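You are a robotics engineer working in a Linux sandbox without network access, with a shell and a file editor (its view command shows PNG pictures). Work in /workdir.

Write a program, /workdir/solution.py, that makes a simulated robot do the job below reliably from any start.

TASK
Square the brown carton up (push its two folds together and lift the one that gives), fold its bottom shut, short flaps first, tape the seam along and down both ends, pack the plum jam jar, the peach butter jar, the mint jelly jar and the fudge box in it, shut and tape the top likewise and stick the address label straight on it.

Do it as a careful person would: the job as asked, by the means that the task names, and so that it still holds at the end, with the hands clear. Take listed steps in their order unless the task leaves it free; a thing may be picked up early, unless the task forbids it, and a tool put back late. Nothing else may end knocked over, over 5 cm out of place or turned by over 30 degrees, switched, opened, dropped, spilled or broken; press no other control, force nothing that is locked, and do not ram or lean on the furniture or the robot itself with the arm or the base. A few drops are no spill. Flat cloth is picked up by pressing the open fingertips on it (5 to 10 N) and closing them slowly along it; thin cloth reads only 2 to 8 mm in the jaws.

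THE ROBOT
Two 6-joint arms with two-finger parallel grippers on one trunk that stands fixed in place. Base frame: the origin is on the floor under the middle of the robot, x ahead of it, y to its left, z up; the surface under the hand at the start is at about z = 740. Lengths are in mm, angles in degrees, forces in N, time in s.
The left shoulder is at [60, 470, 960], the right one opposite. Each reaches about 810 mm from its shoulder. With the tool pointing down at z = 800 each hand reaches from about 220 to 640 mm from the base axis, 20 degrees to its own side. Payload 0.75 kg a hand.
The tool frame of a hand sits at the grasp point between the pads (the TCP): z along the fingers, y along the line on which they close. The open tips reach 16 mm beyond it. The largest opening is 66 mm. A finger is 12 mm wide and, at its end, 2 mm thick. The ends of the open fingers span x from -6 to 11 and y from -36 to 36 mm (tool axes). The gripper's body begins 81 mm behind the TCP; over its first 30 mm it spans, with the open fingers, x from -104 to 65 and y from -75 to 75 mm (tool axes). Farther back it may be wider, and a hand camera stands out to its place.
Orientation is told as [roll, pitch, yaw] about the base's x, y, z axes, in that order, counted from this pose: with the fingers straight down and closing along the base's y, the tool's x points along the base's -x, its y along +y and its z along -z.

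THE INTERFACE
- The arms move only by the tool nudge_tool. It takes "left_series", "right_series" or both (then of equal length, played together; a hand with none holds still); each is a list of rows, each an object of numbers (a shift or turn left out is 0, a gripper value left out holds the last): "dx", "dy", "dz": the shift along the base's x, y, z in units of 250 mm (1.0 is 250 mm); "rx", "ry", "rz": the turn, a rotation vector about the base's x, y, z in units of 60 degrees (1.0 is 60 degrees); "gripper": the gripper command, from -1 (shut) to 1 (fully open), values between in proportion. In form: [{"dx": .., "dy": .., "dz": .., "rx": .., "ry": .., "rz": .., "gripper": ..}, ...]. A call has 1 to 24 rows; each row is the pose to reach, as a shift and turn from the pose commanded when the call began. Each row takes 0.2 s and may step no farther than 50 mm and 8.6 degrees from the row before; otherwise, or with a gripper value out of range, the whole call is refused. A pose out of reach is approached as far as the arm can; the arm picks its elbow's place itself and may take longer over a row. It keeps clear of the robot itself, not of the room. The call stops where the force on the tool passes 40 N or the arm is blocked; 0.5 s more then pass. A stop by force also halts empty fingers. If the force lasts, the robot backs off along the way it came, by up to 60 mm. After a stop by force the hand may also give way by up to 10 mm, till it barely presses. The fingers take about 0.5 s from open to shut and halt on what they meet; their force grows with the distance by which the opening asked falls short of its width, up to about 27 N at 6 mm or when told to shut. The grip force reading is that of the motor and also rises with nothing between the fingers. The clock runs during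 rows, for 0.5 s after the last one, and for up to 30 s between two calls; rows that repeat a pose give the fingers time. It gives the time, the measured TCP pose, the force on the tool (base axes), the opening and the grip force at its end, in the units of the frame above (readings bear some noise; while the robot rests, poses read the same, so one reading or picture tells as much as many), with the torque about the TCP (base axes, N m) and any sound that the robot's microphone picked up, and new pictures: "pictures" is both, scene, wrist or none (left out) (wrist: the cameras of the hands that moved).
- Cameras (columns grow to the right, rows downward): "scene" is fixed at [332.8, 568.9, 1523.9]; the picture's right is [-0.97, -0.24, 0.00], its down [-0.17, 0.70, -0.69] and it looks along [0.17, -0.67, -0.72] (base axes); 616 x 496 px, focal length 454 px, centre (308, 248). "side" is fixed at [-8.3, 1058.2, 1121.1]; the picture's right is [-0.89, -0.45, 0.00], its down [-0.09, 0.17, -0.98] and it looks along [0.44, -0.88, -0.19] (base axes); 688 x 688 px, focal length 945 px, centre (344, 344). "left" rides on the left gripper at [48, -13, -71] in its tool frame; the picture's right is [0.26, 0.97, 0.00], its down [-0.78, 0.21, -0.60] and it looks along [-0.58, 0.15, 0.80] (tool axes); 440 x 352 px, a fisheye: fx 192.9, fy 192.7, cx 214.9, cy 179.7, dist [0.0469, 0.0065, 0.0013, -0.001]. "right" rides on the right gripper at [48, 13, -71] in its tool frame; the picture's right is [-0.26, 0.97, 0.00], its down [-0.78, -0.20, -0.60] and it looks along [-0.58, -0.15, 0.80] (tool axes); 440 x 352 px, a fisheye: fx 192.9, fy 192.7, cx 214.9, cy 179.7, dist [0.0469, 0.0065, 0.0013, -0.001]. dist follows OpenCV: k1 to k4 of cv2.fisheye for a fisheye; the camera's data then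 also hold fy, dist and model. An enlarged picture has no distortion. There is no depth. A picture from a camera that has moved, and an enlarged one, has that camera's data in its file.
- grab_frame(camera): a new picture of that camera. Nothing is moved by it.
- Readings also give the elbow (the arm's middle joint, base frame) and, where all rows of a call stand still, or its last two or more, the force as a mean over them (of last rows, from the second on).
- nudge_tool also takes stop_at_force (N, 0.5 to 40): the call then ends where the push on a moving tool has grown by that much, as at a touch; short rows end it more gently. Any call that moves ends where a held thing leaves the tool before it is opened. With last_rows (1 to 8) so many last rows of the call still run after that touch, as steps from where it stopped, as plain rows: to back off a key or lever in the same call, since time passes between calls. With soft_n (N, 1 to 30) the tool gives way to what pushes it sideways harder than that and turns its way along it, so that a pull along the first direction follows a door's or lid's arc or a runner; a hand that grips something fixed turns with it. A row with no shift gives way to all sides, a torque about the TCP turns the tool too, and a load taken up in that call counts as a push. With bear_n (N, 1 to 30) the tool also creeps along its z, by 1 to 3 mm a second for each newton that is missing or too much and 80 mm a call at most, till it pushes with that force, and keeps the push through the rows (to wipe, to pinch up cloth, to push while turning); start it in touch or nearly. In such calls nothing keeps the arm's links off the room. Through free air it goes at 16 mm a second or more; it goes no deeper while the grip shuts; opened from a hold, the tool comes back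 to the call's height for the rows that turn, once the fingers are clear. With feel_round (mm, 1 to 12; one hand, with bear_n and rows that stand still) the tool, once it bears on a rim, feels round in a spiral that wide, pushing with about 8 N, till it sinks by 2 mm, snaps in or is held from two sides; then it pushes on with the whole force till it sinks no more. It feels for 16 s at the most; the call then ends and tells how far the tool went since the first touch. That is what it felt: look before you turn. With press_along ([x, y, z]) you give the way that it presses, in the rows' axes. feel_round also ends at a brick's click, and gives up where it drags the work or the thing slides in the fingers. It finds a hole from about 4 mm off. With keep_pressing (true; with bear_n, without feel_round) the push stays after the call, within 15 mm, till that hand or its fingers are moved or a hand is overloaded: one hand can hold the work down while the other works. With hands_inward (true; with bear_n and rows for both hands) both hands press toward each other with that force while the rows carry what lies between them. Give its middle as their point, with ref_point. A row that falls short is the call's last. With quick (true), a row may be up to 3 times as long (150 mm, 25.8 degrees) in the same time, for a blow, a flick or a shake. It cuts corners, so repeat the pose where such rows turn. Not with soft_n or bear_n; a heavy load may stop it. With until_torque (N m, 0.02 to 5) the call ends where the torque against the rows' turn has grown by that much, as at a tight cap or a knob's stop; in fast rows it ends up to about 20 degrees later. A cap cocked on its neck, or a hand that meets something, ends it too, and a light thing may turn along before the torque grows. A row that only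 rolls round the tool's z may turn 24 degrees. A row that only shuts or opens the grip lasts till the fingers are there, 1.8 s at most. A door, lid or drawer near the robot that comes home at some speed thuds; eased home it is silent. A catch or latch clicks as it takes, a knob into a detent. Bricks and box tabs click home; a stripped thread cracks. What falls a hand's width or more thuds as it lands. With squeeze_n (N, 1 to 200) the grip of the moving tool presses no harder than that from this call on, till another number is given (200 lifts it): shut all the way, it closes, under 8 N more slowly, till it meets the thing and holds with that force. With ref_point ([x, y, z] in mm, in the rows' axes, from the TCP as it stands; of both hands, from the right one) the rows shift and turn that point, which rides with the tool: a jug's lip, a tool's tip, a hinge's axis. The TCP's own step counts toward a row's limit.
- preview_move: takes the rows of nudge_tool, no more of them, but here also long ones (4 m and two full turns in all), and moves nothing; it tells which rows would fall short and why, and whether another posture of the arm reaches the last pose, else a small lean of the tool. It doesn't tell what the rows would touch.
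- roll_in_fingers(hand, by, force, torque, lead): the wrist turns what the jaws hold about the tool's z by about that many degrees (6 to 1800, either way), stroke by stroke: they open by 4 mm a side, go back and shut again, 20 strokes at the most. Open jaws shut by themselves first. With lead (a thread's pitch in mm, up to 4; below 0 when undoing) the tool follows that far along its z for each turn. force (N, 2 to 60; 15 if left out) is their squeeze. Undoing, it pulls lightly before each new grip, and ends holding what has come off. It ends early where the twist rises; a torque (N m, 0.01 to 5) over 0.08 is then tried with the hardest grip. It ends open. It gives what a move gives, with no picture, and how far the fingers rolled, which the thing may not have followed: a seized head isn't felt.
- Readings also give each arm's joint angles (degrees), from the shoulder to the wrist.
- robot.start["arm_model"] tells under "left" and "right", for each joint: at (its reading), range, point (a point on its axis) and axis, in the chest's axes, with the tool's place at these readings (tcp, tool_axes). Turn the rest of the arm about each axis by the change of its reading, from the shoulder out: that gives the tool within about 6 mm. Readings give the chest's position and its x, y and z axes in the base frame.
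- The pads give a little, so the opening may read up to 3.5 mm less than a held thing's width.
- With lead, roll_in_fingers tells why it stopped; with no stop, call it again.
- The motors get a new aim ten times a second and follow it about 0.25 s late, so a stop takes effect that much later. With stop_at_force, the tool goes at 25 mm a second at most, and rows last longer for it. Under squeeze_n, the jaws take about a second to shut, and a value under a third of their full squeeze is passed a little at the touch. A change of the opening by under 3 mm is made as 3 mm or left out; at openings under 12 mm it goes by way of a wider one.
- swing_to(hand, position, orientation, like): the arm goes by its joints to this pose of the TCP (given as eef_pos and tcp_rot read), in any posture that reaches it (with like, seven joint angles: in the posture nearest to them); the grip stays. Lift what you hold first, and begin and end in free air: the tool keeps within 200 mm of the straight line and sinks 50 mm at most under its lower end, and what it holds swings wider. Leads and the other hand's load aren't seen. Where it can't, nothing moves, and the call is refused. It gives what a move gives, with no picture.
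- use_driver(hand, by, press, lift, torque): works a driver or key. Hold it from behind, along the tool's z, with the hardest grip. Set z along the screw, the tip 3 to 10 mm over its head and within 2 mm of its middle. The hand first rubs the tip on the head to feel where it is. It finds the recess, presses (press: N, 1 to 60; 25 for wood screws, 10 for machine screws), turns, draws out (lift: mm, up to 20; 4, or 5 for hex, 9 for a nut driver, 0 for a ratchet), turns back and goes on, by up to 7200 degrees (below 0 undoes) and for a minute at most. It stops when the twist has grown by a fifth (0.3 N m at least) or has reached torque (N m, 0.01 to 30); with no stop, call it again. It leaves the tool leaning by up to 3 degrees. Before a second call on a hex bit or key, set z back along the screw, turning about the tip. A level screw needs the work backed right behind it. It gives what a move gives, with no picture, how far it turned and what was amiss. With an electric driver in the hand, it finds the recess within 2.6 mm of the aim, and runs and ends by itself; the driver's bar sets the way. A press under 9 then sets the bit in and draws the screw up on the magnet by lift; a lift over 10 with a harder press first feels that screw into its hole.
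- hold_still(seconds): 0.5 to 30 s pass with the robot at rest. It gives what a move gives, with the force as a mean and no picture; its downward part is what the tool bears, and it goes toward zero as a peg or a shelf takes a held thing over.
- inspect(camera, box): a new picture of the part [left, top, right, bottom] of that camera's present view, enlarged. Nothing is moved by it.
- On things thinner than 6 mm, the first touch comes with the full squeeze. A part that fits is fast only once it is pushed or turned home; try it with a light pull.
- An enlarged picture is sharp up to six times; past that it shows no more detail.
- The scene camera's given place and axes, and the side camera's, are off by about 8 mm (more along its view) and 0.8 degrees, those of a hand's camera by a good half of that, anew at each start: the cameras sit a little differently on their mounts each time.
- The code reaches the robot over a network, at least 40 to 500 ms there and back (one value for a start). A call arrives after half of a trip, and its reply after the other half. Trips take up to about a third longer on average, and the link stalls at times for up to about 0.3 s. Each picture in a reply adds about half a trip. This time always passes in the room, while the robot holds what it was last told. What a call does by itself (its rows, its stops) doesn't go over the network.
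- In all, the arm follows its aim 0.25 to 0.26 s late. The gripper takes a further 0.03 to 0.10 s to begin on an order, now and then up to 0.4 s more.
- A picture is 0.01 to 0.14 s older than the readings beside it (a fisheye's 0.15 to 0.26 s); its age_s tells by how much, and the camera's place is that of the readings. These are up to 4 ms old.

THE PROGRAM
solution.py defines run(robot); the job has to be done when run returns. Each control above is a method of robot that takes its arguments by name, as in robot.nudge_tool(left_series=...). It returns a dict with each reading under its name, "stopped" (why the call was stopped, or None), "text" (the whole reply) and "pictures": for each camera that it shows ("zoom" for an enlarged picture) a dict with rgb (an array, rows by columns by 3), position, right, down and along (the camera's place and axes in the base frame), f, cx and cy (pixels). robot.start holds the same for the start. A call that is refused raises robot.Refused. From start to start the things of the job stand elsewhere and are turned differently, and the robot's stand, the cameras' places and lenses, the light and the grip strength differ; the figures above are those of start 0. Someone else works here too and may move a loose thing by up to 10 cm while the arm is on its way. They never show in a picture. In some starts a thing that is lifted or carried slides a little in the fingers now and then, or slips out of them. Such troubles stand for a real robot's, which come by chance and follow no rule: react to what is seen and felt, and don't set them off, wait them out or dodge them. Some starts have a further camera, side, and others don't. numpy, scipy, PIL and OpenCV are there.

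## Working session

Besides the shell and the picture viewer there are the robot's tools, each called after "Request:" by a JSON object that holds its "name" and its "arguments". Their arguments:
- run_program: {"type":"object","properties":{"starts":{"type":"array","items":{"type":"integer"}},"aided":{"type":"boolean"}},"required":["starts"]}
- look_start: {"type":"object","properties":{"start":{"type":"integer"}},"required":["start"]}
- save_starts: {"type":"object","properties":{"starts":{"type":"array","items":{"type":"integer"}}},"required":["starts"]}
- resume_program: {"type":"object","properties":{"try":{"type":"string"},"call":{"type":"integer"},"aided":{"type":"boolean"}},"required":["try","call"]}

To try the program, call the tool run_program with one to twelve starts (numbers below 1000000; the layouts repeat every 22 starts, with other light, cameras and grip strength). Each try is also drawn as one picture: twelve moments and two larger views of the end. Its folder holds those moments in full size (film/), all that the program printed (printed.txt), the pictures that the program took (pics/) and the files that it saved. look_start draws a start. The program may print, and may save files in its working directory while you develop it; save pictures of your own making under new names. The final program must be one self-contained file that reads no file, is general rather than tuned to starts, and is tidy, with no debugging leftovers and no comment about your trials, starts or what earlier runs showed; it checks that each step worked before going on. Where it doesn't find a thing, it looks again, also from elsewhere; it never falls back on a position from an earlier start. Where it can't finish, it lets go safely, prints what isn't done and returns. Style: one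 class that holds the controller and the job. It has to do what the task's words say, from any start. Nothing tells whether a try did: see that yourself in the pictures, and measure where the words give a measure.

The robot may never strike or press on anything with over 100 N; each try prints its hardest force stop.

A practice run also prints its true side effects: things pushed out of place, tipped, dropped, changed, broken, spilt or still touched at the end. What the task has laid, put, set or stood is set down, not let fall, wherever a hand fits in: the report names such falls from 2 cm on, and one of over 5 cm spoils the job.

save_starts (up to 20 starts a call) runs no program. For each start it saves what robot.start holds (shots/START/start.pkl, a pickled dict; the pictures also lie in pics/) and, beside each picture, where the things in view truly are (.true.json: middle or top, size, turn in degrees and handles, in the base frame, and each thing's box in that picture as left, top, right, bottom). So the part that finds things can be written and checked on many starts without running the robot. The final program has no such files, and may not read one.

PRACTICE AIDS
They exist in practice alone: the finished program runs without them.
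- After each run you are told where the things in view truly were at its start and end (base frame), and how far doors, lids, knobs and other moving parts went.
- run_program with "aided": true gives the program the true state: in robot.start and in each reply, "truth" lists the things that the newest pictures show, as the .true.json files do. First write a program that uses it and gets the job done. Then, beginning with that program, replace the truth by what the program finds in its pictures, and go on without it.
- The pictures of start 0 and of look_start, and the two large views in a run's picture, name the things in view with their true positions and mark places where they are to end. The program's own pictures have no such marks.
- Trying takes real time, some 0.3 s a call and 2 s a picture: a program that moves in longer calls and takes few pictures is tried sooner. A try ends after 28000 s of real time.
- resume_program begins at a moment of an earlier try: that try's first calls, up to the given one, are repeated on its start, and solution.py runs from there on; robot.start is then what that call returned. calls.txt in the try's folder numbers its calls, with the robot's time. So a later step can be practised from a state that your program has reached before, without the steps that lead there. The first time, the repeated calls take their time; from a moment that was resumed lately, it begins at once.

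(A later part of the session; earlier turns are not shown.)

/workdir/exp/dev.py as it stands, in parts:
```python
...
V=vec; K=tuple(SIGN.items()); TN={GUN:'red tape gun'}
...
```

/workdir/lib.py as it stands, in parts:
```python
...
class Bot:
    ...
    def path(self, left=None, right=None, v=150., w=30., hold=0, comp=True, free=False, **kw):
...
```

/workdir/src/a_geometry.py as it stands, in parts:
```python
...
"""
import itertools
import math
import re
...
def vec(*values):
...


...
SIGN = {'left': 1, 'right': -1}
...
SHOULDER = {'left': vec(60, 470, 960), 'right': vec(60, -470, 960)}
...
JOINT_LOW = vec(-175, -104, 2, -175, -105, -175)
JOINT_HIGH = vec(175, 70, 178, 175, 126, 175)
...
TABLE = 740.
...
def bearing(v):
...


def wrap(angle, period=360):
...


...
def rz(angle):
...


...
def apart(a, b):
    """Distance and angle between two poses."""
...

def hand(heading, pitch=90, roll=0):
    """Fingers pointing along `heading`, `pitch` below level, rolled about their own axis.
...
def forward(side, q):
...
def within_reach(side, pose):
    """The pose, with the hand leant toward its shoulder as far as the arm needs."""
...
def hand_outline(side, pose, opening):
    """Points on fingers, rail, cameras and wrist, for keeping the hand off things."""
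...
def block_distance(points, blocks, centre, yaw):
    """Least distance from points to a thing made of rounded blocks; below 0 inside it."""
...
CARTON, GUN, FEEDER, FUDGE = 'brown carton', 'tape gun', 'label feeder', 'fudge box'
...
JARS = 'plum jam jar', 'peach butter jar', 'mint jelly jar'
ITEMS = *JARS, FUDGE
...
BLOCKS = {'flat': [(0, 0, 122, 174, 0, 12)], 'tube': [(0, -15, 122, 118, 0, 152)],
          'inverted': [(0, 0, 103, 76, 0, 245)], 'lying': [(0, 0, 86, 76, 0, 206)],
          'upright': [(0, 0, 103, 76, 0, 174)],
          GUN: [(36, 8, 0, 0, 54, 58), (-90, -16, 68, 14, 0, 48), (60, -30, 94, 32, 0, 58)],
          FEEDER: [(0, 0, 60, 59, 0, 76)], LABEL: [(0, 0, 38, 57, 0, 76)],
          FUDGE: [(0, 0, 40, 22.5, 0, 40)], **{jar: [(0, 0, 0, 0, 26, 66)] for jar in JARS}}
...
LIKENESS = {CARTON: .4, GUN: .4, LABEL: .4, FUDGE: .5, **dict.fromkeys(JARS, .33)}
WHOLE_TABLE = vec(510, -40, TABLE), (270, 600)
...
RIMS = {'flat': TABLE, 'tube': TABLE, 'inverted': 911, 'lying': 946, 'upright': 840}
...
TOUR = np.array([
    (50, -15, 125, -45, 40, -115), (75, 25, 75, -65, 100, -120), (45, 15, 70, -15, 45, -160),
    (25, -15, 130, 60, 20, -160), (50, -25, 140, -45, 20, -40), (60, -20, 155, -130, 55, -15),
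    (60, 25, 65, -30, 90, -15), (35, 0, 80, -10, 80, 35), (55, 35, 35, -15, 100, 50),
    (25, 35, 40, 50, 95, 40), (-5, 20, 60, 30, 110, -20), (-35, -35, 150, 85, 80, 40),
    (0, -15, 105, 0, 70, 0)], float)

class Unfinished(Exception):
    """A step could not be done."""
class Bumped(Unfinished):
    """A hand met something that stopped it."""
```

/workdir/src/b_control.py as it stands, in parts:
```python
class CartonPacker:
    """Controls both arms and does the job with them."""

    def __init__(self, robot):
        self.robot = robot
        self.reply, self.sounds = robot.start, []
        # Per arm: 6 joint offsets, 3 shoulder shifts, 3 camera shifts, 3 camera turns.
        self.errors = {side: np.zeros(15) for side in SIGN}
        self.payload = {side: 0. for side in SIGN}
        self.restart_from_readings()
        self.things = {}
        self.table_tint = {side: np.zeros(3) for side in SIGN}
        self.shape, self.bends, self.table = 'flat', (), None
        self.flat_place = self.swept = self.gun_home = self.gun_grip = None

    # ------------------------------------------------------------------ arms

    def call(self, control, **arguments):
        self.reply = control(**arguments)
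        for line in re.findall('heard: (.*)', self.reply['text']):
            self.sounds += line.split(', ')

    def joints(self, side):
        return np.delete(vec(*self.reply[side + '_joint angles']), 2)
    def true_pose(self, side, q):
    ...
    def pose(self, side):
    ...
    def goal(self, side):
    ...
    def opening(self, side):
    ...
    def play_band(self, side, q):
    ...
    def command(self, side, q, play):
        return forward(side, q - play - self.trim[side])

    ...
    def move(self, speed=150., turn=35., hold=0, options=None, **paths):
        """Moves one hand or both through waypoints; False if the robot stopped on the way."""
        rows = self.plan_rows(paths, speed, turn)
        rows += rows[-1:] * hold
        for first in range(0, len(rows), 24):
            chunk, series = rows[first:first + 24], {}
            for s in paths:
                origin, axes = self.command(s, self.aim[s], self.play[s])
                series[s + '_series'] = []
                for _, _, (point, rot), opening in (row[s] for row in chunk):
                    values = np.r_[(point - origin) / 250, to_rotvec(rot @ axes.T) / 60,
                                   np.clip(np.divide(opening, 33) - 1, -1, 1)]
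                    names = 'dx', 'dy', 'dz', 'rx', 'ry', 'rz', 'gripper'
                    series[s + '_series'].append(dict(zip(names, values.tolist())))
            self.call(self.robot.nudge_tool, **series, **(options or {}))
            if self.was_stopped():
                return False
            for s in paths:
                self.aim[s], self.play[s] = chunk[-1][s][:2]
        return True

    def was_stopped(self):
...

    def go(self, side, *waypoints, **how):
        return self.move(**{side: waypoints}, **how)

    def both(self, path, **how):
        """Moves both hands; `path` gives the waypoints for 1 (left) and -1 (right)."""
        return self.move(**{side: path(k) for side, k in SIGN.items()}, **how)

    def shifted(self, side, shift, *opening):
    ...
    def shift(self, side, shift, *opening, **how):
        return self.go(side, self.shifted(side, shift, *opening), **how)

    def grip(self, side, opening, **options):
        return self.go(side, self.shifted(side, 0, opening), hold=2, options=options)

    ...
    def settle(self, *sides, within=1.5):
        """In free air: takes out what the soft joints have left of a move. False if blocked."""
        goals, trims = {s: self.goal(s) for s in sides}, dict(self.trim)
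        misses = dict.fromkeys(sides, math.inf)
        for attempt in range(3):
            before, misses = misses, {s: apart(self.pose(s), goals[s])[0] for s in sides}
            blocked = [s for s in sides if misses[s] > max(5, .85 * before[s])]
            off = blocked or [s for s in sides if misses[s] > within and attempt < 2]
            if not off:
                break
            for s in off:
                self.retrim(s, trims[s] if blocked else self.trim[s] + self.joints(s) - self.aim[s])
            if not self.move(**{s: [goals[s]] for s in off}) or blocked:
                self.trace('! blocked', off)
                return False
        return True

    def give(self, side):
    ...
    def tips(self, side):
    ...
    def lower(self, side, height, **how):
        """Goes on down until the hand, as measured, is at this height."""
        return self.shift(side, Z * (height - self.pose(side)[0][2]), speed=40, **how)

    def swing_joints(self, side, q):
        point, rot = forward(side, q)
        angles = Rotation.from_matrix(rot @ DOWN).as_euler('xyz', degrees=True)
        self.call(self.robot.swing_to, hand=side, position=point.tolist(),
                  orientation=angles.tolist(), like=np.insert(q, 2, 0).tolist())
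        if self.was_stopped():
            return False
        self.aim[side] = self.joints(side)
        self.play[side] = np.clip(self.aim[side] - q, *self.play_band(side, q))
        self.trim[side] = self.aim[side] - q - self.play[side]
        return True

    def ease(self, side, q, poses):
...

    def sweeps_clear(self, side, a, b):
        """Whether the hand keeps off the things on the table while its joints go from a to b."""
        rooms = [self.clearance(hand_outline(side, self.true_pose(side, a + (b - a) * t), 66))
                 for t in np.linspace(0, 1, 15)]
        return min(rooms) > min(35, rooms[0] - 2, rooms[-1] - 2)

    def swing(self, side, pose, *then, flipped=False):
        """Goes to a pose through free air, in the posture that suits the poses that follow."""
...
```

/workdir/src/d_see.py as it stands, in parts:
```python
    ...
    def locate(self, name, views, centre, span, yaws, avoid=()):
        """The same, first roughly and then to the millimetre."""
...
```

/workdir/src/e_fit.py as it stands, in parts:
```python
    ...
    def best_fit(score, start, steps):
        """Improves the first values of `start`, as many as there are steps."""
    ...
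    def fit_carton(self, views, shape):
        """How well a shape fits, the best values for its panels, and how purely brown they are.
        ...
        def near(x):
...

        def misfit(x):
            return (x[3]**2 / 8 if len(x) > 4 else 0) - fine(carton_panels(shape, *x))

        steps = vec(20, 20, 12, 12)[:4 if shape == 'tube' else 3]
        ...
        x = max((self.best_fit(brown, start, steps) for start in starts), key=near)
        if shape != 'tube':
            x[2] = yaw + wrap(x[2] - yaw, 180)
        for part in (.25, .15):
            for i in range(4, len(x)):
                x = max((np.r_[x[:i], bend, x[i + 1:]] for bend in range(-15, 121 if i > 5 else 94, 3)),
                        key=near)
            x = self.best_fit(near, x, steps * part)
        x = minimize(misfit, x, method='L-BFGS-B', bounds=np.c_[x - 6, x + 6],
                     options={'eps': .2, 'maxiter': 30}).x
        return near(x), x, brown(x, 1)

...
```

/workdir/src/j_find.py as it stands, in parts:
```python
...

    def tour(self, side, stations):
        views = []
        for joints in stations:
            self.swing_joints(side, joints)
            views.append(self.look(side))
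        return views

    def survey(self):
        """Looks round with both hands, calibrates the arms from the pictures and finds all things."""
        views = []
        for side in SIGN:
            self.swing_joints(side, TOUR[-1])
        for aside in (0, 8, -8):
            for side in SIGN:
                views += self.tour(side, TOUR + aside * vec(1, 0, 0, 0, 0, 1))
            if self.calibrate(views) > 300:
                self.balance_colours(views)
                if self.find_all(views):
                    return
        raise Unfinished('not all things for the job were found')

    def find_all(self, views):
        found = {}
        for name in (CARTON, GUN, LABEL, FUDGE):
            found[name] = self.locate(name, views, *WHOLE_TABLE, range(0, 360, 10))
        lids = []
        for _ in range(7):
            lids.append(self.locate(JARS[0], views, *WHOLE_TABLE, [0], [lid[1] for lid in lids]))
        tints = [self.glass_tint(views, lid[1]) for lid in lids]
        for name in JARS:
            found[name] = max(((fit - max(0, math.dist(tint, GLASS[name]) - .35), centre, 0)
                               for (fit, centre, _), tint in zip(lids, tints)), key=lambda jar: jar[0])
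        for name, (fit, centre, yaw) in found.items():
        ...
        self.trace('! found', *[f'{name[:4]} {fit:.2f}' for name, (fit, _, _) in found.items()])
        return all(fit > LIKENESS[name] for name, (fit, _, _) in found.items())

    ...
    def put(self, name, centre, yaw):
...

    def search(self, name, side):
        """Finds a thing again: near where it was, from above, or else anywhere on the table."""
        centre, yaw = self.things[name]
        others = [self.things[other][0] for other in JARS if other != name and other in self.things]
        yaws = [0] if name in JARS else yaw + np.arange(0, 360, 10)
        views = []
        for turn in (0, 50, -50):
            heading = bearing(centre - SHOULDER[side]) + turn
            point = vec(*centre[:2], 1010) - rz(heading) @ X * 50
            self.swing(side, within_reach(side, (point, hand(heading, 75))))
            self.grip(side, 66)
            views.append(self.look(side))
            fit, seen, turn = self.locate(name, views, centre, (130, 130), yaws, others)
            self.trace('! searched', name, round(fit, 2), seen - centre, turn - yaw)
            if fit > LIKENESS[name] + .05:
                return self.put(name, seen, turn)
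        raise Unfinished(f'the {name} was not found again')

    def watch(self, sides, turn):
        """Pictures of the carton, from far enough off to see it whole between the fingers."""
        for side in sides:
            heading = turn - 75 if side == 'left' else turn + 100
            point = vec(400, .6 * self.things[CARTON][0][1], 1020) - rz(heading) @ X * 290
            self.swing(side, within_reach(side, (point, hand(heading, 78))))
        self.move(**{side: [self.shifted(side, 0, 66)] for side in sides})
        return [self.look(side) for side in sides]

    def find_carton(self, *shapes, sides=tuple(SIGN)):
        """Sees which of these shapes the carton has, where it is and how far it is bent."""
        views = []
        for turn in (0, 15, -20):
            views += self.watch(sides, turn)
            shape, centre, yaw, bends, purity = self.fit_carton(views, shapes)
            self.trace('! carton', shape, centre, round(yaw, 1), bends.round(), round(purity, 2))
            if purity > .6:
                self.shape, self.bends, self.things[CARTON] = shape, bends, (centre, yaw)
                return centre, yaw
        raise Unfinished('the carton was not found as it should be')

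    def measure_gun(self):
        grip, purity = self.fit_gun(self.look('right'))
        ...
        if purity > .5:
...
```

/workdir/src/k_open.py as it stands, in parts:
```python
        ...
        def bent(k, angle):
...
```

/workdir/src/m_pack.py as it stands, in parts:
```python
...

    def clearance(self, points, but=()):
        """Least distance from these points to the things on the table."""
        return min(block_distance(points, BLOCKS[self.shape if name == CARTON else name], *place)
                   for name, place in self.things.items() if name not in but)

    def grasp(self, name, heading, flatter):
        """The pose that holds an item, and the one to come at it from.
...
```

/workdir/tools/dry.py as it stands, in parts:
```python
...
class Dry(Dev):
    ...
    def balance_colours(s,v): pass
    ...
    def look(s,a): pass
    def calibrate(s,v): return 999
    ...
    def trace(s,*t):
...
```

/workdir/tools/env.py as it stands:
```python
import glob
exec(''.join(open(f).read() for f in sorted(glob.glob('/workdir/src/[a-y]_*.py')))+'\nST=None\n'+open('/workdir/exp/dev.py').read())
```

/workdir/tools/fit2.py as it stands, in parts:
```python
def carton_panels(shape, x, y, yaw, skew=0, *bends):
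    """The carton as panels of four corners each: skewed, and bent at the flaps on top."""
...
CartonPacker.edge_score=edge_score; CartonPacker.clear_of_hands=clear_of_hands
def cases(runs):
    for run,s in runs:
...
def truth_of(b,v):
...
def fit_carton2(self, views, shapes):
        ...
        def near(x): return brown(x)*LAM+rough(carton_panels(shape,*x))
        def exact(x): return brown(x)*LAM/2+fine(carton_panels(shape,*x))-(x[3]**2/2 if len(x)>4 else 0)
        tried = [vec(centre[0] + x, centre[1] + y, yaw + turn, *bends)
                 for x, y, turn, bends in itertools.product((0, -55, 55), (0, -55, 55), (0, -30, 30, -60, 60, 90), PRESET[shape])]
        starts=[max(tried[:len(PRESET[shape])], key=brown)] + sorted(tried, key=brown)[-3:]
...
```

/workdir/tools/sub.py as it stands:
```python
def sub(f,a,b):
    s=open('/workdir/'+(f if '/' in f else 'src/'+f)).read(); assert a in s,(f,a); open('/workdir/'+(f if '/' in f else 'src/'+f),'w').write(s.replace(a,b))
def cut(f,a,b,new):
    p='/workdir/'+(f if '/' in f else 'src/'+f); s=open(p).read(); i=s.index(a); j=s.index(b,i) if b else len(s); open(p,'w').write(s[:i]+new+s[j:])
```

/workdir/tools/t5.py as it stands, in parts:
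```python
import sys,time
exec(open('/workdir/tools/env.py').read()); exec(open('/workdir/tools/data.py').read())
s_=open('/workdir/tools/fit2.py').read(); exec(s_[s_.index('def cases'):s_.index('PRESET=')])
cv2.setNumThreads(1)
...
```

```bash
cd /workdir; python3 - <<'E'
exec(open('/workdir/tools/sub.py').read())
sub('e_fit.py','''        def misfit(x):
            return (x[3]**2 / 8 if len(x) > 4 else 0) - fine(carton_panels(shape, *x))
''','''        def exact(x):
            return fine(carton_panels(shape, *x)) - (x[3]**2 / 2 if len(x) > 4 else 0)
''')
cut('e_fit.py',"        x = minimize(misfit","        return near(x), x","""        x = self.best_fit(exact, x, vec(2, 2, 1, 1.5, 3, 3, 3, 3)[:len(x)])
""")
E
cat > tools/t6.py <<'E'
import sys,time
exec(open('/workdir/tools/env.py').read()); exec(open('/workdir/tools/data.py').read())
s_=open('/workdir/tools/fit2.py').read(); exec(s_[s_.index('def cases'):s_.index('PRESET=')])
cv2.setNumThreads(1); R={}
for s,b,g in cases([(int(sys.argv[1]),int(k)) for k in sys.argv[2].split(',')]):
    r=truth_of(b,g[0])
    if not r: continue
    sh,xt=r; b.things=g[0]['things']
    sc,x,pur=b.fit_carton(g,sh); e=x-xt; e[:2]=(rz(-xt[2])@V(*e[:2],0))[:2]; e[2]=wrap(e[2],180)
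    R.setdefault((sh[:3],len(g),'' if len(x)<5 else 'open' if xt[4]<20 else 'mid' if xt[4]<70 else 'shut'),[]).append(e)
for k,v in sorted(R.items()): print(*k,len(v),np.nanmean(v,0).round(1),np.nanstd(v,0).round(1))
E
python3 tools/t6.py 81 11,13,14,15,10,3 2>&1| sed 's/\. / /g; s/\.\]/]/g; s/  */ /g'
```

```text
fla 2 15 [ 0.1 -0.3 0.4] [1.3 0.9 0.5]
inv 1 open 10 [ 0.5 1.7 -1.4 -1.9 7 -3.3 -21.4 3.1] [ 2 1.6 0.7 0.4 5.5 2.8 21.8 2.9]
inv 1 shut 11 [ -0.4 -1.4 0.7 -0.3 1.6 1.1 -26.6 -11.1] [ 1.7 1.8 1.3 1.6 0.5 1.5 9.8 30.1]
inv 2 mid 6 [ 0 -0.6 -1.1 -1.7 1.7 3.3 0.7 -0.1] [1.5 2 0.8 0.9 0.6 3 0.9 1.2]
inv 2 open 16 [ 0.5 -1 0.3 -0 -0.9 1.1 -18.3 -19.3] [ 2.9 1.7 1.2 1.5 2.8 4.8 33.7 32.1]
inv 2 shut 5 [-0.4 -0.1 -0.8 -1.1 -9 -8.9 -0.8 -1.9] [1.7 1.4 0.7 1.1 0.4 0.6 0 1.4]
lyi 2 5 [1.1 0.2 0.4] [0.9 2.4 1 ]
tub 2 5 [-0.5 0 0.9 0.9] [1.1 0.9 0.7 0.4]
upr 1 shut 10 [ 1.2 -2 0.5 -0.3 -2.9 1.5 -18.1 -0.4] [ 0.9 1.4 0.5 0.7 14.8 0.3 18 0.3]
upr 2 mid 6 [ 0.4 0.4 -0.6 -0.5 3.7 3.4 1.8 2.1] [0.7 0.9 0.3 0.3 0.6 1.2 0.7 0.7]
upr 2 open 24 [ 1 -0.4 -0.2 -0.3 1.5 -0.4 1.6 1.9] [1.4 2.5 0.7 0.8 1.2 2.6 2.1 2 ]
upr 2 shut 3 [ 0.1 0.8 -0.6 -1.4 -12.4 -23.5 0.4 0.4] [ 0.9 0.3 0.4 0.7 1 16.3 0.1 0.2]
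```

```bash
cd /workdir; python3 - <<'E'
exec(open('/workdir/tools/sub.py').read())
# ---------------- control
sub('a_geometry.py','import itertools\n','import contextlib\nimport itertools\n')
sub('b_control.py','''class CartonPacker:''','''class Slipped(Bumped):
    """A held thing left the fingers."""


class CartonPacker:''')
cut('b_control.py',"        self.payload = {side: 0.","    # ------------------------------------------------------------------ arms","""        self.payload = {side: 0. for side in SIGN}
        self.aim, self.play, self.trim = {}, {}, {}
        self.restart_from_readings(*SIGN)
        self.things, self.table = {}, None
        self.table_tint = {side: np.zeros(3) for side in SIGN}
        self.shape, self.skew, self.bends, self.seen_at = 'flat', 0, (), None
        self.flat_place = self.swept = self.gun_grip = self.held = self.taped = None
        self.gun_shift, self.tries, self.packed = 0, 0, {}

""")
sub('b_control.py',"        return forward(side, q - play - self.trim[side])","        return forward(side, np.clip(q - play - self.trim[side], JOINT_LOW + .3, JOINT_HIGH - .3))")
sub('b_control.py','''        """Moves one hand or both through waypoints; False if the robot stopped on the way."""''','''        """Moves one hand or both through waypoints, and raises Bumped if they can't get there."""''')
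cut('b_control.py',"            if self.was_stopped():\n                return False\n            for s in paths:","    def go(self","""            self.check_stop()
            if 'out of reach' in self.reply['text']:
                self.restart_from_readings(*paths)
                if max(apart(self.pose(s), paths[s][-1])[0] for s in paths) > 25:
                    raise Bumped('a pose was out of reach')
                return
            for s in paths:
                self.aim[s], self.play[s] = chunk[-1][s][:2]

    def check_stop(self):
        reason = self.reply['stopped']
        if reason:
            self.restart_from_readings(*SIGN)
            raise (Slipped if 'left the tool' in reason else Bumped)(reason)

    def restart_from_readings(self, *sides):
        \"\"\"At the start, and after a stop, the robot holds its hands where they stand.\"\"\"
        for side in sides:
            self.aim[side], self.trim[side] = self.joints(side), np.zeros(6)
            self.play[side] = sum(self.play_band(side, self.aim[side])) / 2

""")
s=open('/workdir/src/b_control.py').read()
for a in ("self.move(**{side: waypoints}, **how)","self.move(**{side: path(k)","self.go(side, self.shifted(side, shift, *opening)","self.go(side, self.shifted(side, 0, opening)","self.shift(side, Z * (height"):
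    assert 'return '+a in s; s=s.replace('return '+a,a)
open('/workdir/src/b_control.py','w').write(s)
sub('b_control.py','''a move. False if blocked."""''','''a move."""''')
sub('b_control.py','''            if not self.move(**{s: [goals[s]] for s in off}) or blocked:
                self.trace('! blocked', off)
                return False
        return True
''','''            self.move(**{s: [goals[s]] for s in off})
            if blocked:
                self.trace('! blocked', off)
                break
''')
sub('b_control.py','''        if self.was_stopped():
            return False
        self.aim[side] = self.joints(side)''','''        self.check_stop()
        self.aim[side] = self.joints(side)''')
sub('b_control.py','''self.aim[side] - q - self.play[side]
        return True
''','''self.aim[side] - q - self.play[side]
''')
sub('b_control.py','''    def sweeps_clear(self, side, a, b):
        """Whether the hand keeps off the things on the table while its joints go from a to b."""
        rooms = [self.clearance(hand_outline(side, self.true_pose(side, a + (b - a) * t), 66))
                 for t in np.linspace(0, 1, 15)]
''','''    def hand_room(self, side, q):
        return self.clearance(hand_outline(side, self.true_pose(side, q), 66))

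    def sweeps_clear(self, side, a, b):
        """Whether the hand keeps off the things on the table while its joints go from a to b."""
        rooms = [self.hand_room(side, a + (b - a) * t) for t in np.linspace(0, 1, 15)]
''')
sub('b_control.py','''    def hand_room(self, side, q):''','''    def clearance(self, points, but=()):
        """Least distance from these points to the things on the table."""
        return min((block_distance(points, BLOCKS[self.shape if name == CARTON else name], *place)
                    for name, place in self.things.items() if name not in but), default=math.inf)

    def hand_room(self, side, q):''')
s=open('/workdir/src/b_control.py').read()
s+='''
    def rise(self, side, height=910):
        self.go(side, within_reach(side, self.shifted(side, Z * max(0, height - self.goal(side)[0][2]))))

    def let_go(self, side, opening):
        self.grip(side, opening, squeeze_n=200)
        self.payload[side], self.held = 0, None

    def back_off(self, side):
        """Opens a hand a little and takes it up and aside; out of the open carton, straight up."""
        with contextlib.suppress(Bumped):
            self.let_go(side, self.opening(side) + 14)
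        point, rot = self.goal(side)
        inside = self.shape == 'upright' and self.clearance(self.tips(side)[None], ITEMS) < 0
        clear = Z * max(25, 950 - point[2]) if inside else Z * 25 - rot[:, 2] * 30
        for shift in (clear, Y * SIGN[side] * 50 + Z * max(50, 1010 - point[2])):
            with contextlib.suppress(Bumped):
                self.go(side, within_reach(side, (point + shift, rot)), speed=80)
'''
open('/workdir/src/b_control.py','w').write(s)

# ---------------- finding
sub('a_geometry.py',"(-35, -35, 150, 85, 80, 40),\n    (0, -15","(-35, -35, 150, 85, 80, 40),\n    (-10, -10, 110, 0, 100, 0), (0, -15")
cut('j_find.py','    def tour(','    def find_all(','''    def tour(self, side, stations):
        """Pictures from those of these joint angles that the arm can get to."""
        views = []
        for q in stations:
            if self.hand_room(side, q) > 35 and self.sweeps_clear(side, self.aim[side], q):
                with contextlib.suppress(self.robot.Refused):
                    self.swing_joints(side, q)
                    views.append(self.look(side))
        return views

    def survey(self):
        """Looks round with both hands, calibrates the arms from the pictures and finds all things."""
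        views = []
        for side in SIGN:
            self.swing_joints(side, TOUR[-1])
        for aside, margin in ((0, .12), (8, .06), (-8, 0)):
            for side in SIGN:
                views += self.tour(side, TOUR + aside * vec(1, 0, 0, 0, 0, 1))
            if self.calibrate(views) > 300:
                self.balance_colours(views)
                if self.find_all(views) > margin:
                    return True
        raise Unfinished('not all things for the job were found')

''')
sub('j_find.py','''    def find_all(self, views):
''','''    def find_all(self, views):
        """Notes where each thing is; gives by how much the poorest find is better than needed."""
''')
sub('j_find.py',"return all(fit > LIKENESS[name] for name, (fit, _, _) in found.items())","return min(fit - LIKENESS[name] for name, (fit, _, _) in found.items())")
cut('j_find.py','    def search(','    def measure_gun(','''    def search(self, name, side):
        """Finds a thing again: near where it was, from above, or else anywhere on the table."""
        centre, yaw = self.things[name]
        others = [self.things[other][0] for other in JARS if other != name]
        yaws = [0] if name in JARS else yaw + np.arange(0, 360, 10)
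        views, area = [], (centre, (130, 130))
        for turn in (0, 50, -50, None):
            if turn is None:
                views, area = views + self.tour(side, TOUR), WHOLE_TABLE
            else:
                heading = bearing(centre - SHOULDER[side]) + turn
                point = vec(*centre[:2], 1010) - rz(heading) @ X * 50
                self.swing(side, within_reach(side, (point, hand(heading, 75))))
                self.grip(side, 66)
                views.append(self.look(side))
            fit, seen, turned = self.locate(name, views, *area, yaws, others)
            self.trace('! searched', name, round(fit, 2), seen - centre, turned - yaw)
            if fit > LIKENESS[name] + .08:
                return self.put(name, seen, turned)
        raise Unfinished(f'the {name} was not found again')

    def watch(self, sides, turn=0):
        """Takes the hands to where they see the carton whole, from above and past their fingers."""
        centre = self.things[CARTON][0]
        target = vec(min(centre[0], 430), .7 * centre[1], TABLE + BLOCKS[self.shape][0][-1] * .55)
        for side in sides:
            heading = turn - 60 * SIGN[side]
            rot = hand(heading, 60)
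            eye = target - hand(heading, 51)[:, 2] * 400
            self.swing(side, within_reach(side, (eye - rot @ vec(48, 0, -71), rot)))
        self.move(**{side: [self.shifted(side, 0, 66)] for side in sides})

    def find_carton(self, *shapes, sides=tuple(SIGN)):
        """Sees which of these shapes the carton has, where it is and how it is bent."""
        if self.seen_at == self.reply['time'] and self.shape in shapes:
            return self.things[CARTON]
        views = []
        for turn in (0, 20, -20):
            self.watch(sides, turn)
            views += [self.look(side) for side in sides]
            _, x, purity, shape = max((self.fit_carton(views, shape) + (shape,) for shape in shapes),
                                      key=lambda fit: fit[0])
            self.trace('! carton', shape, x[:4], x[4:].round(), round(purity, 2))
            if purity > .6:
                self.shape, self.skew, self.bends = shape, np.r_[x, 0][3], x[4:]
                self.things[CARTON], self.seen_at = (vec(*x[:2], RIMS[shape]), x[2]), self.reply['time']
                return self.things[CARTON]
        raise Unfinished('the carton was not found as it should be')

''')
E
```

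```text
(no output)
```

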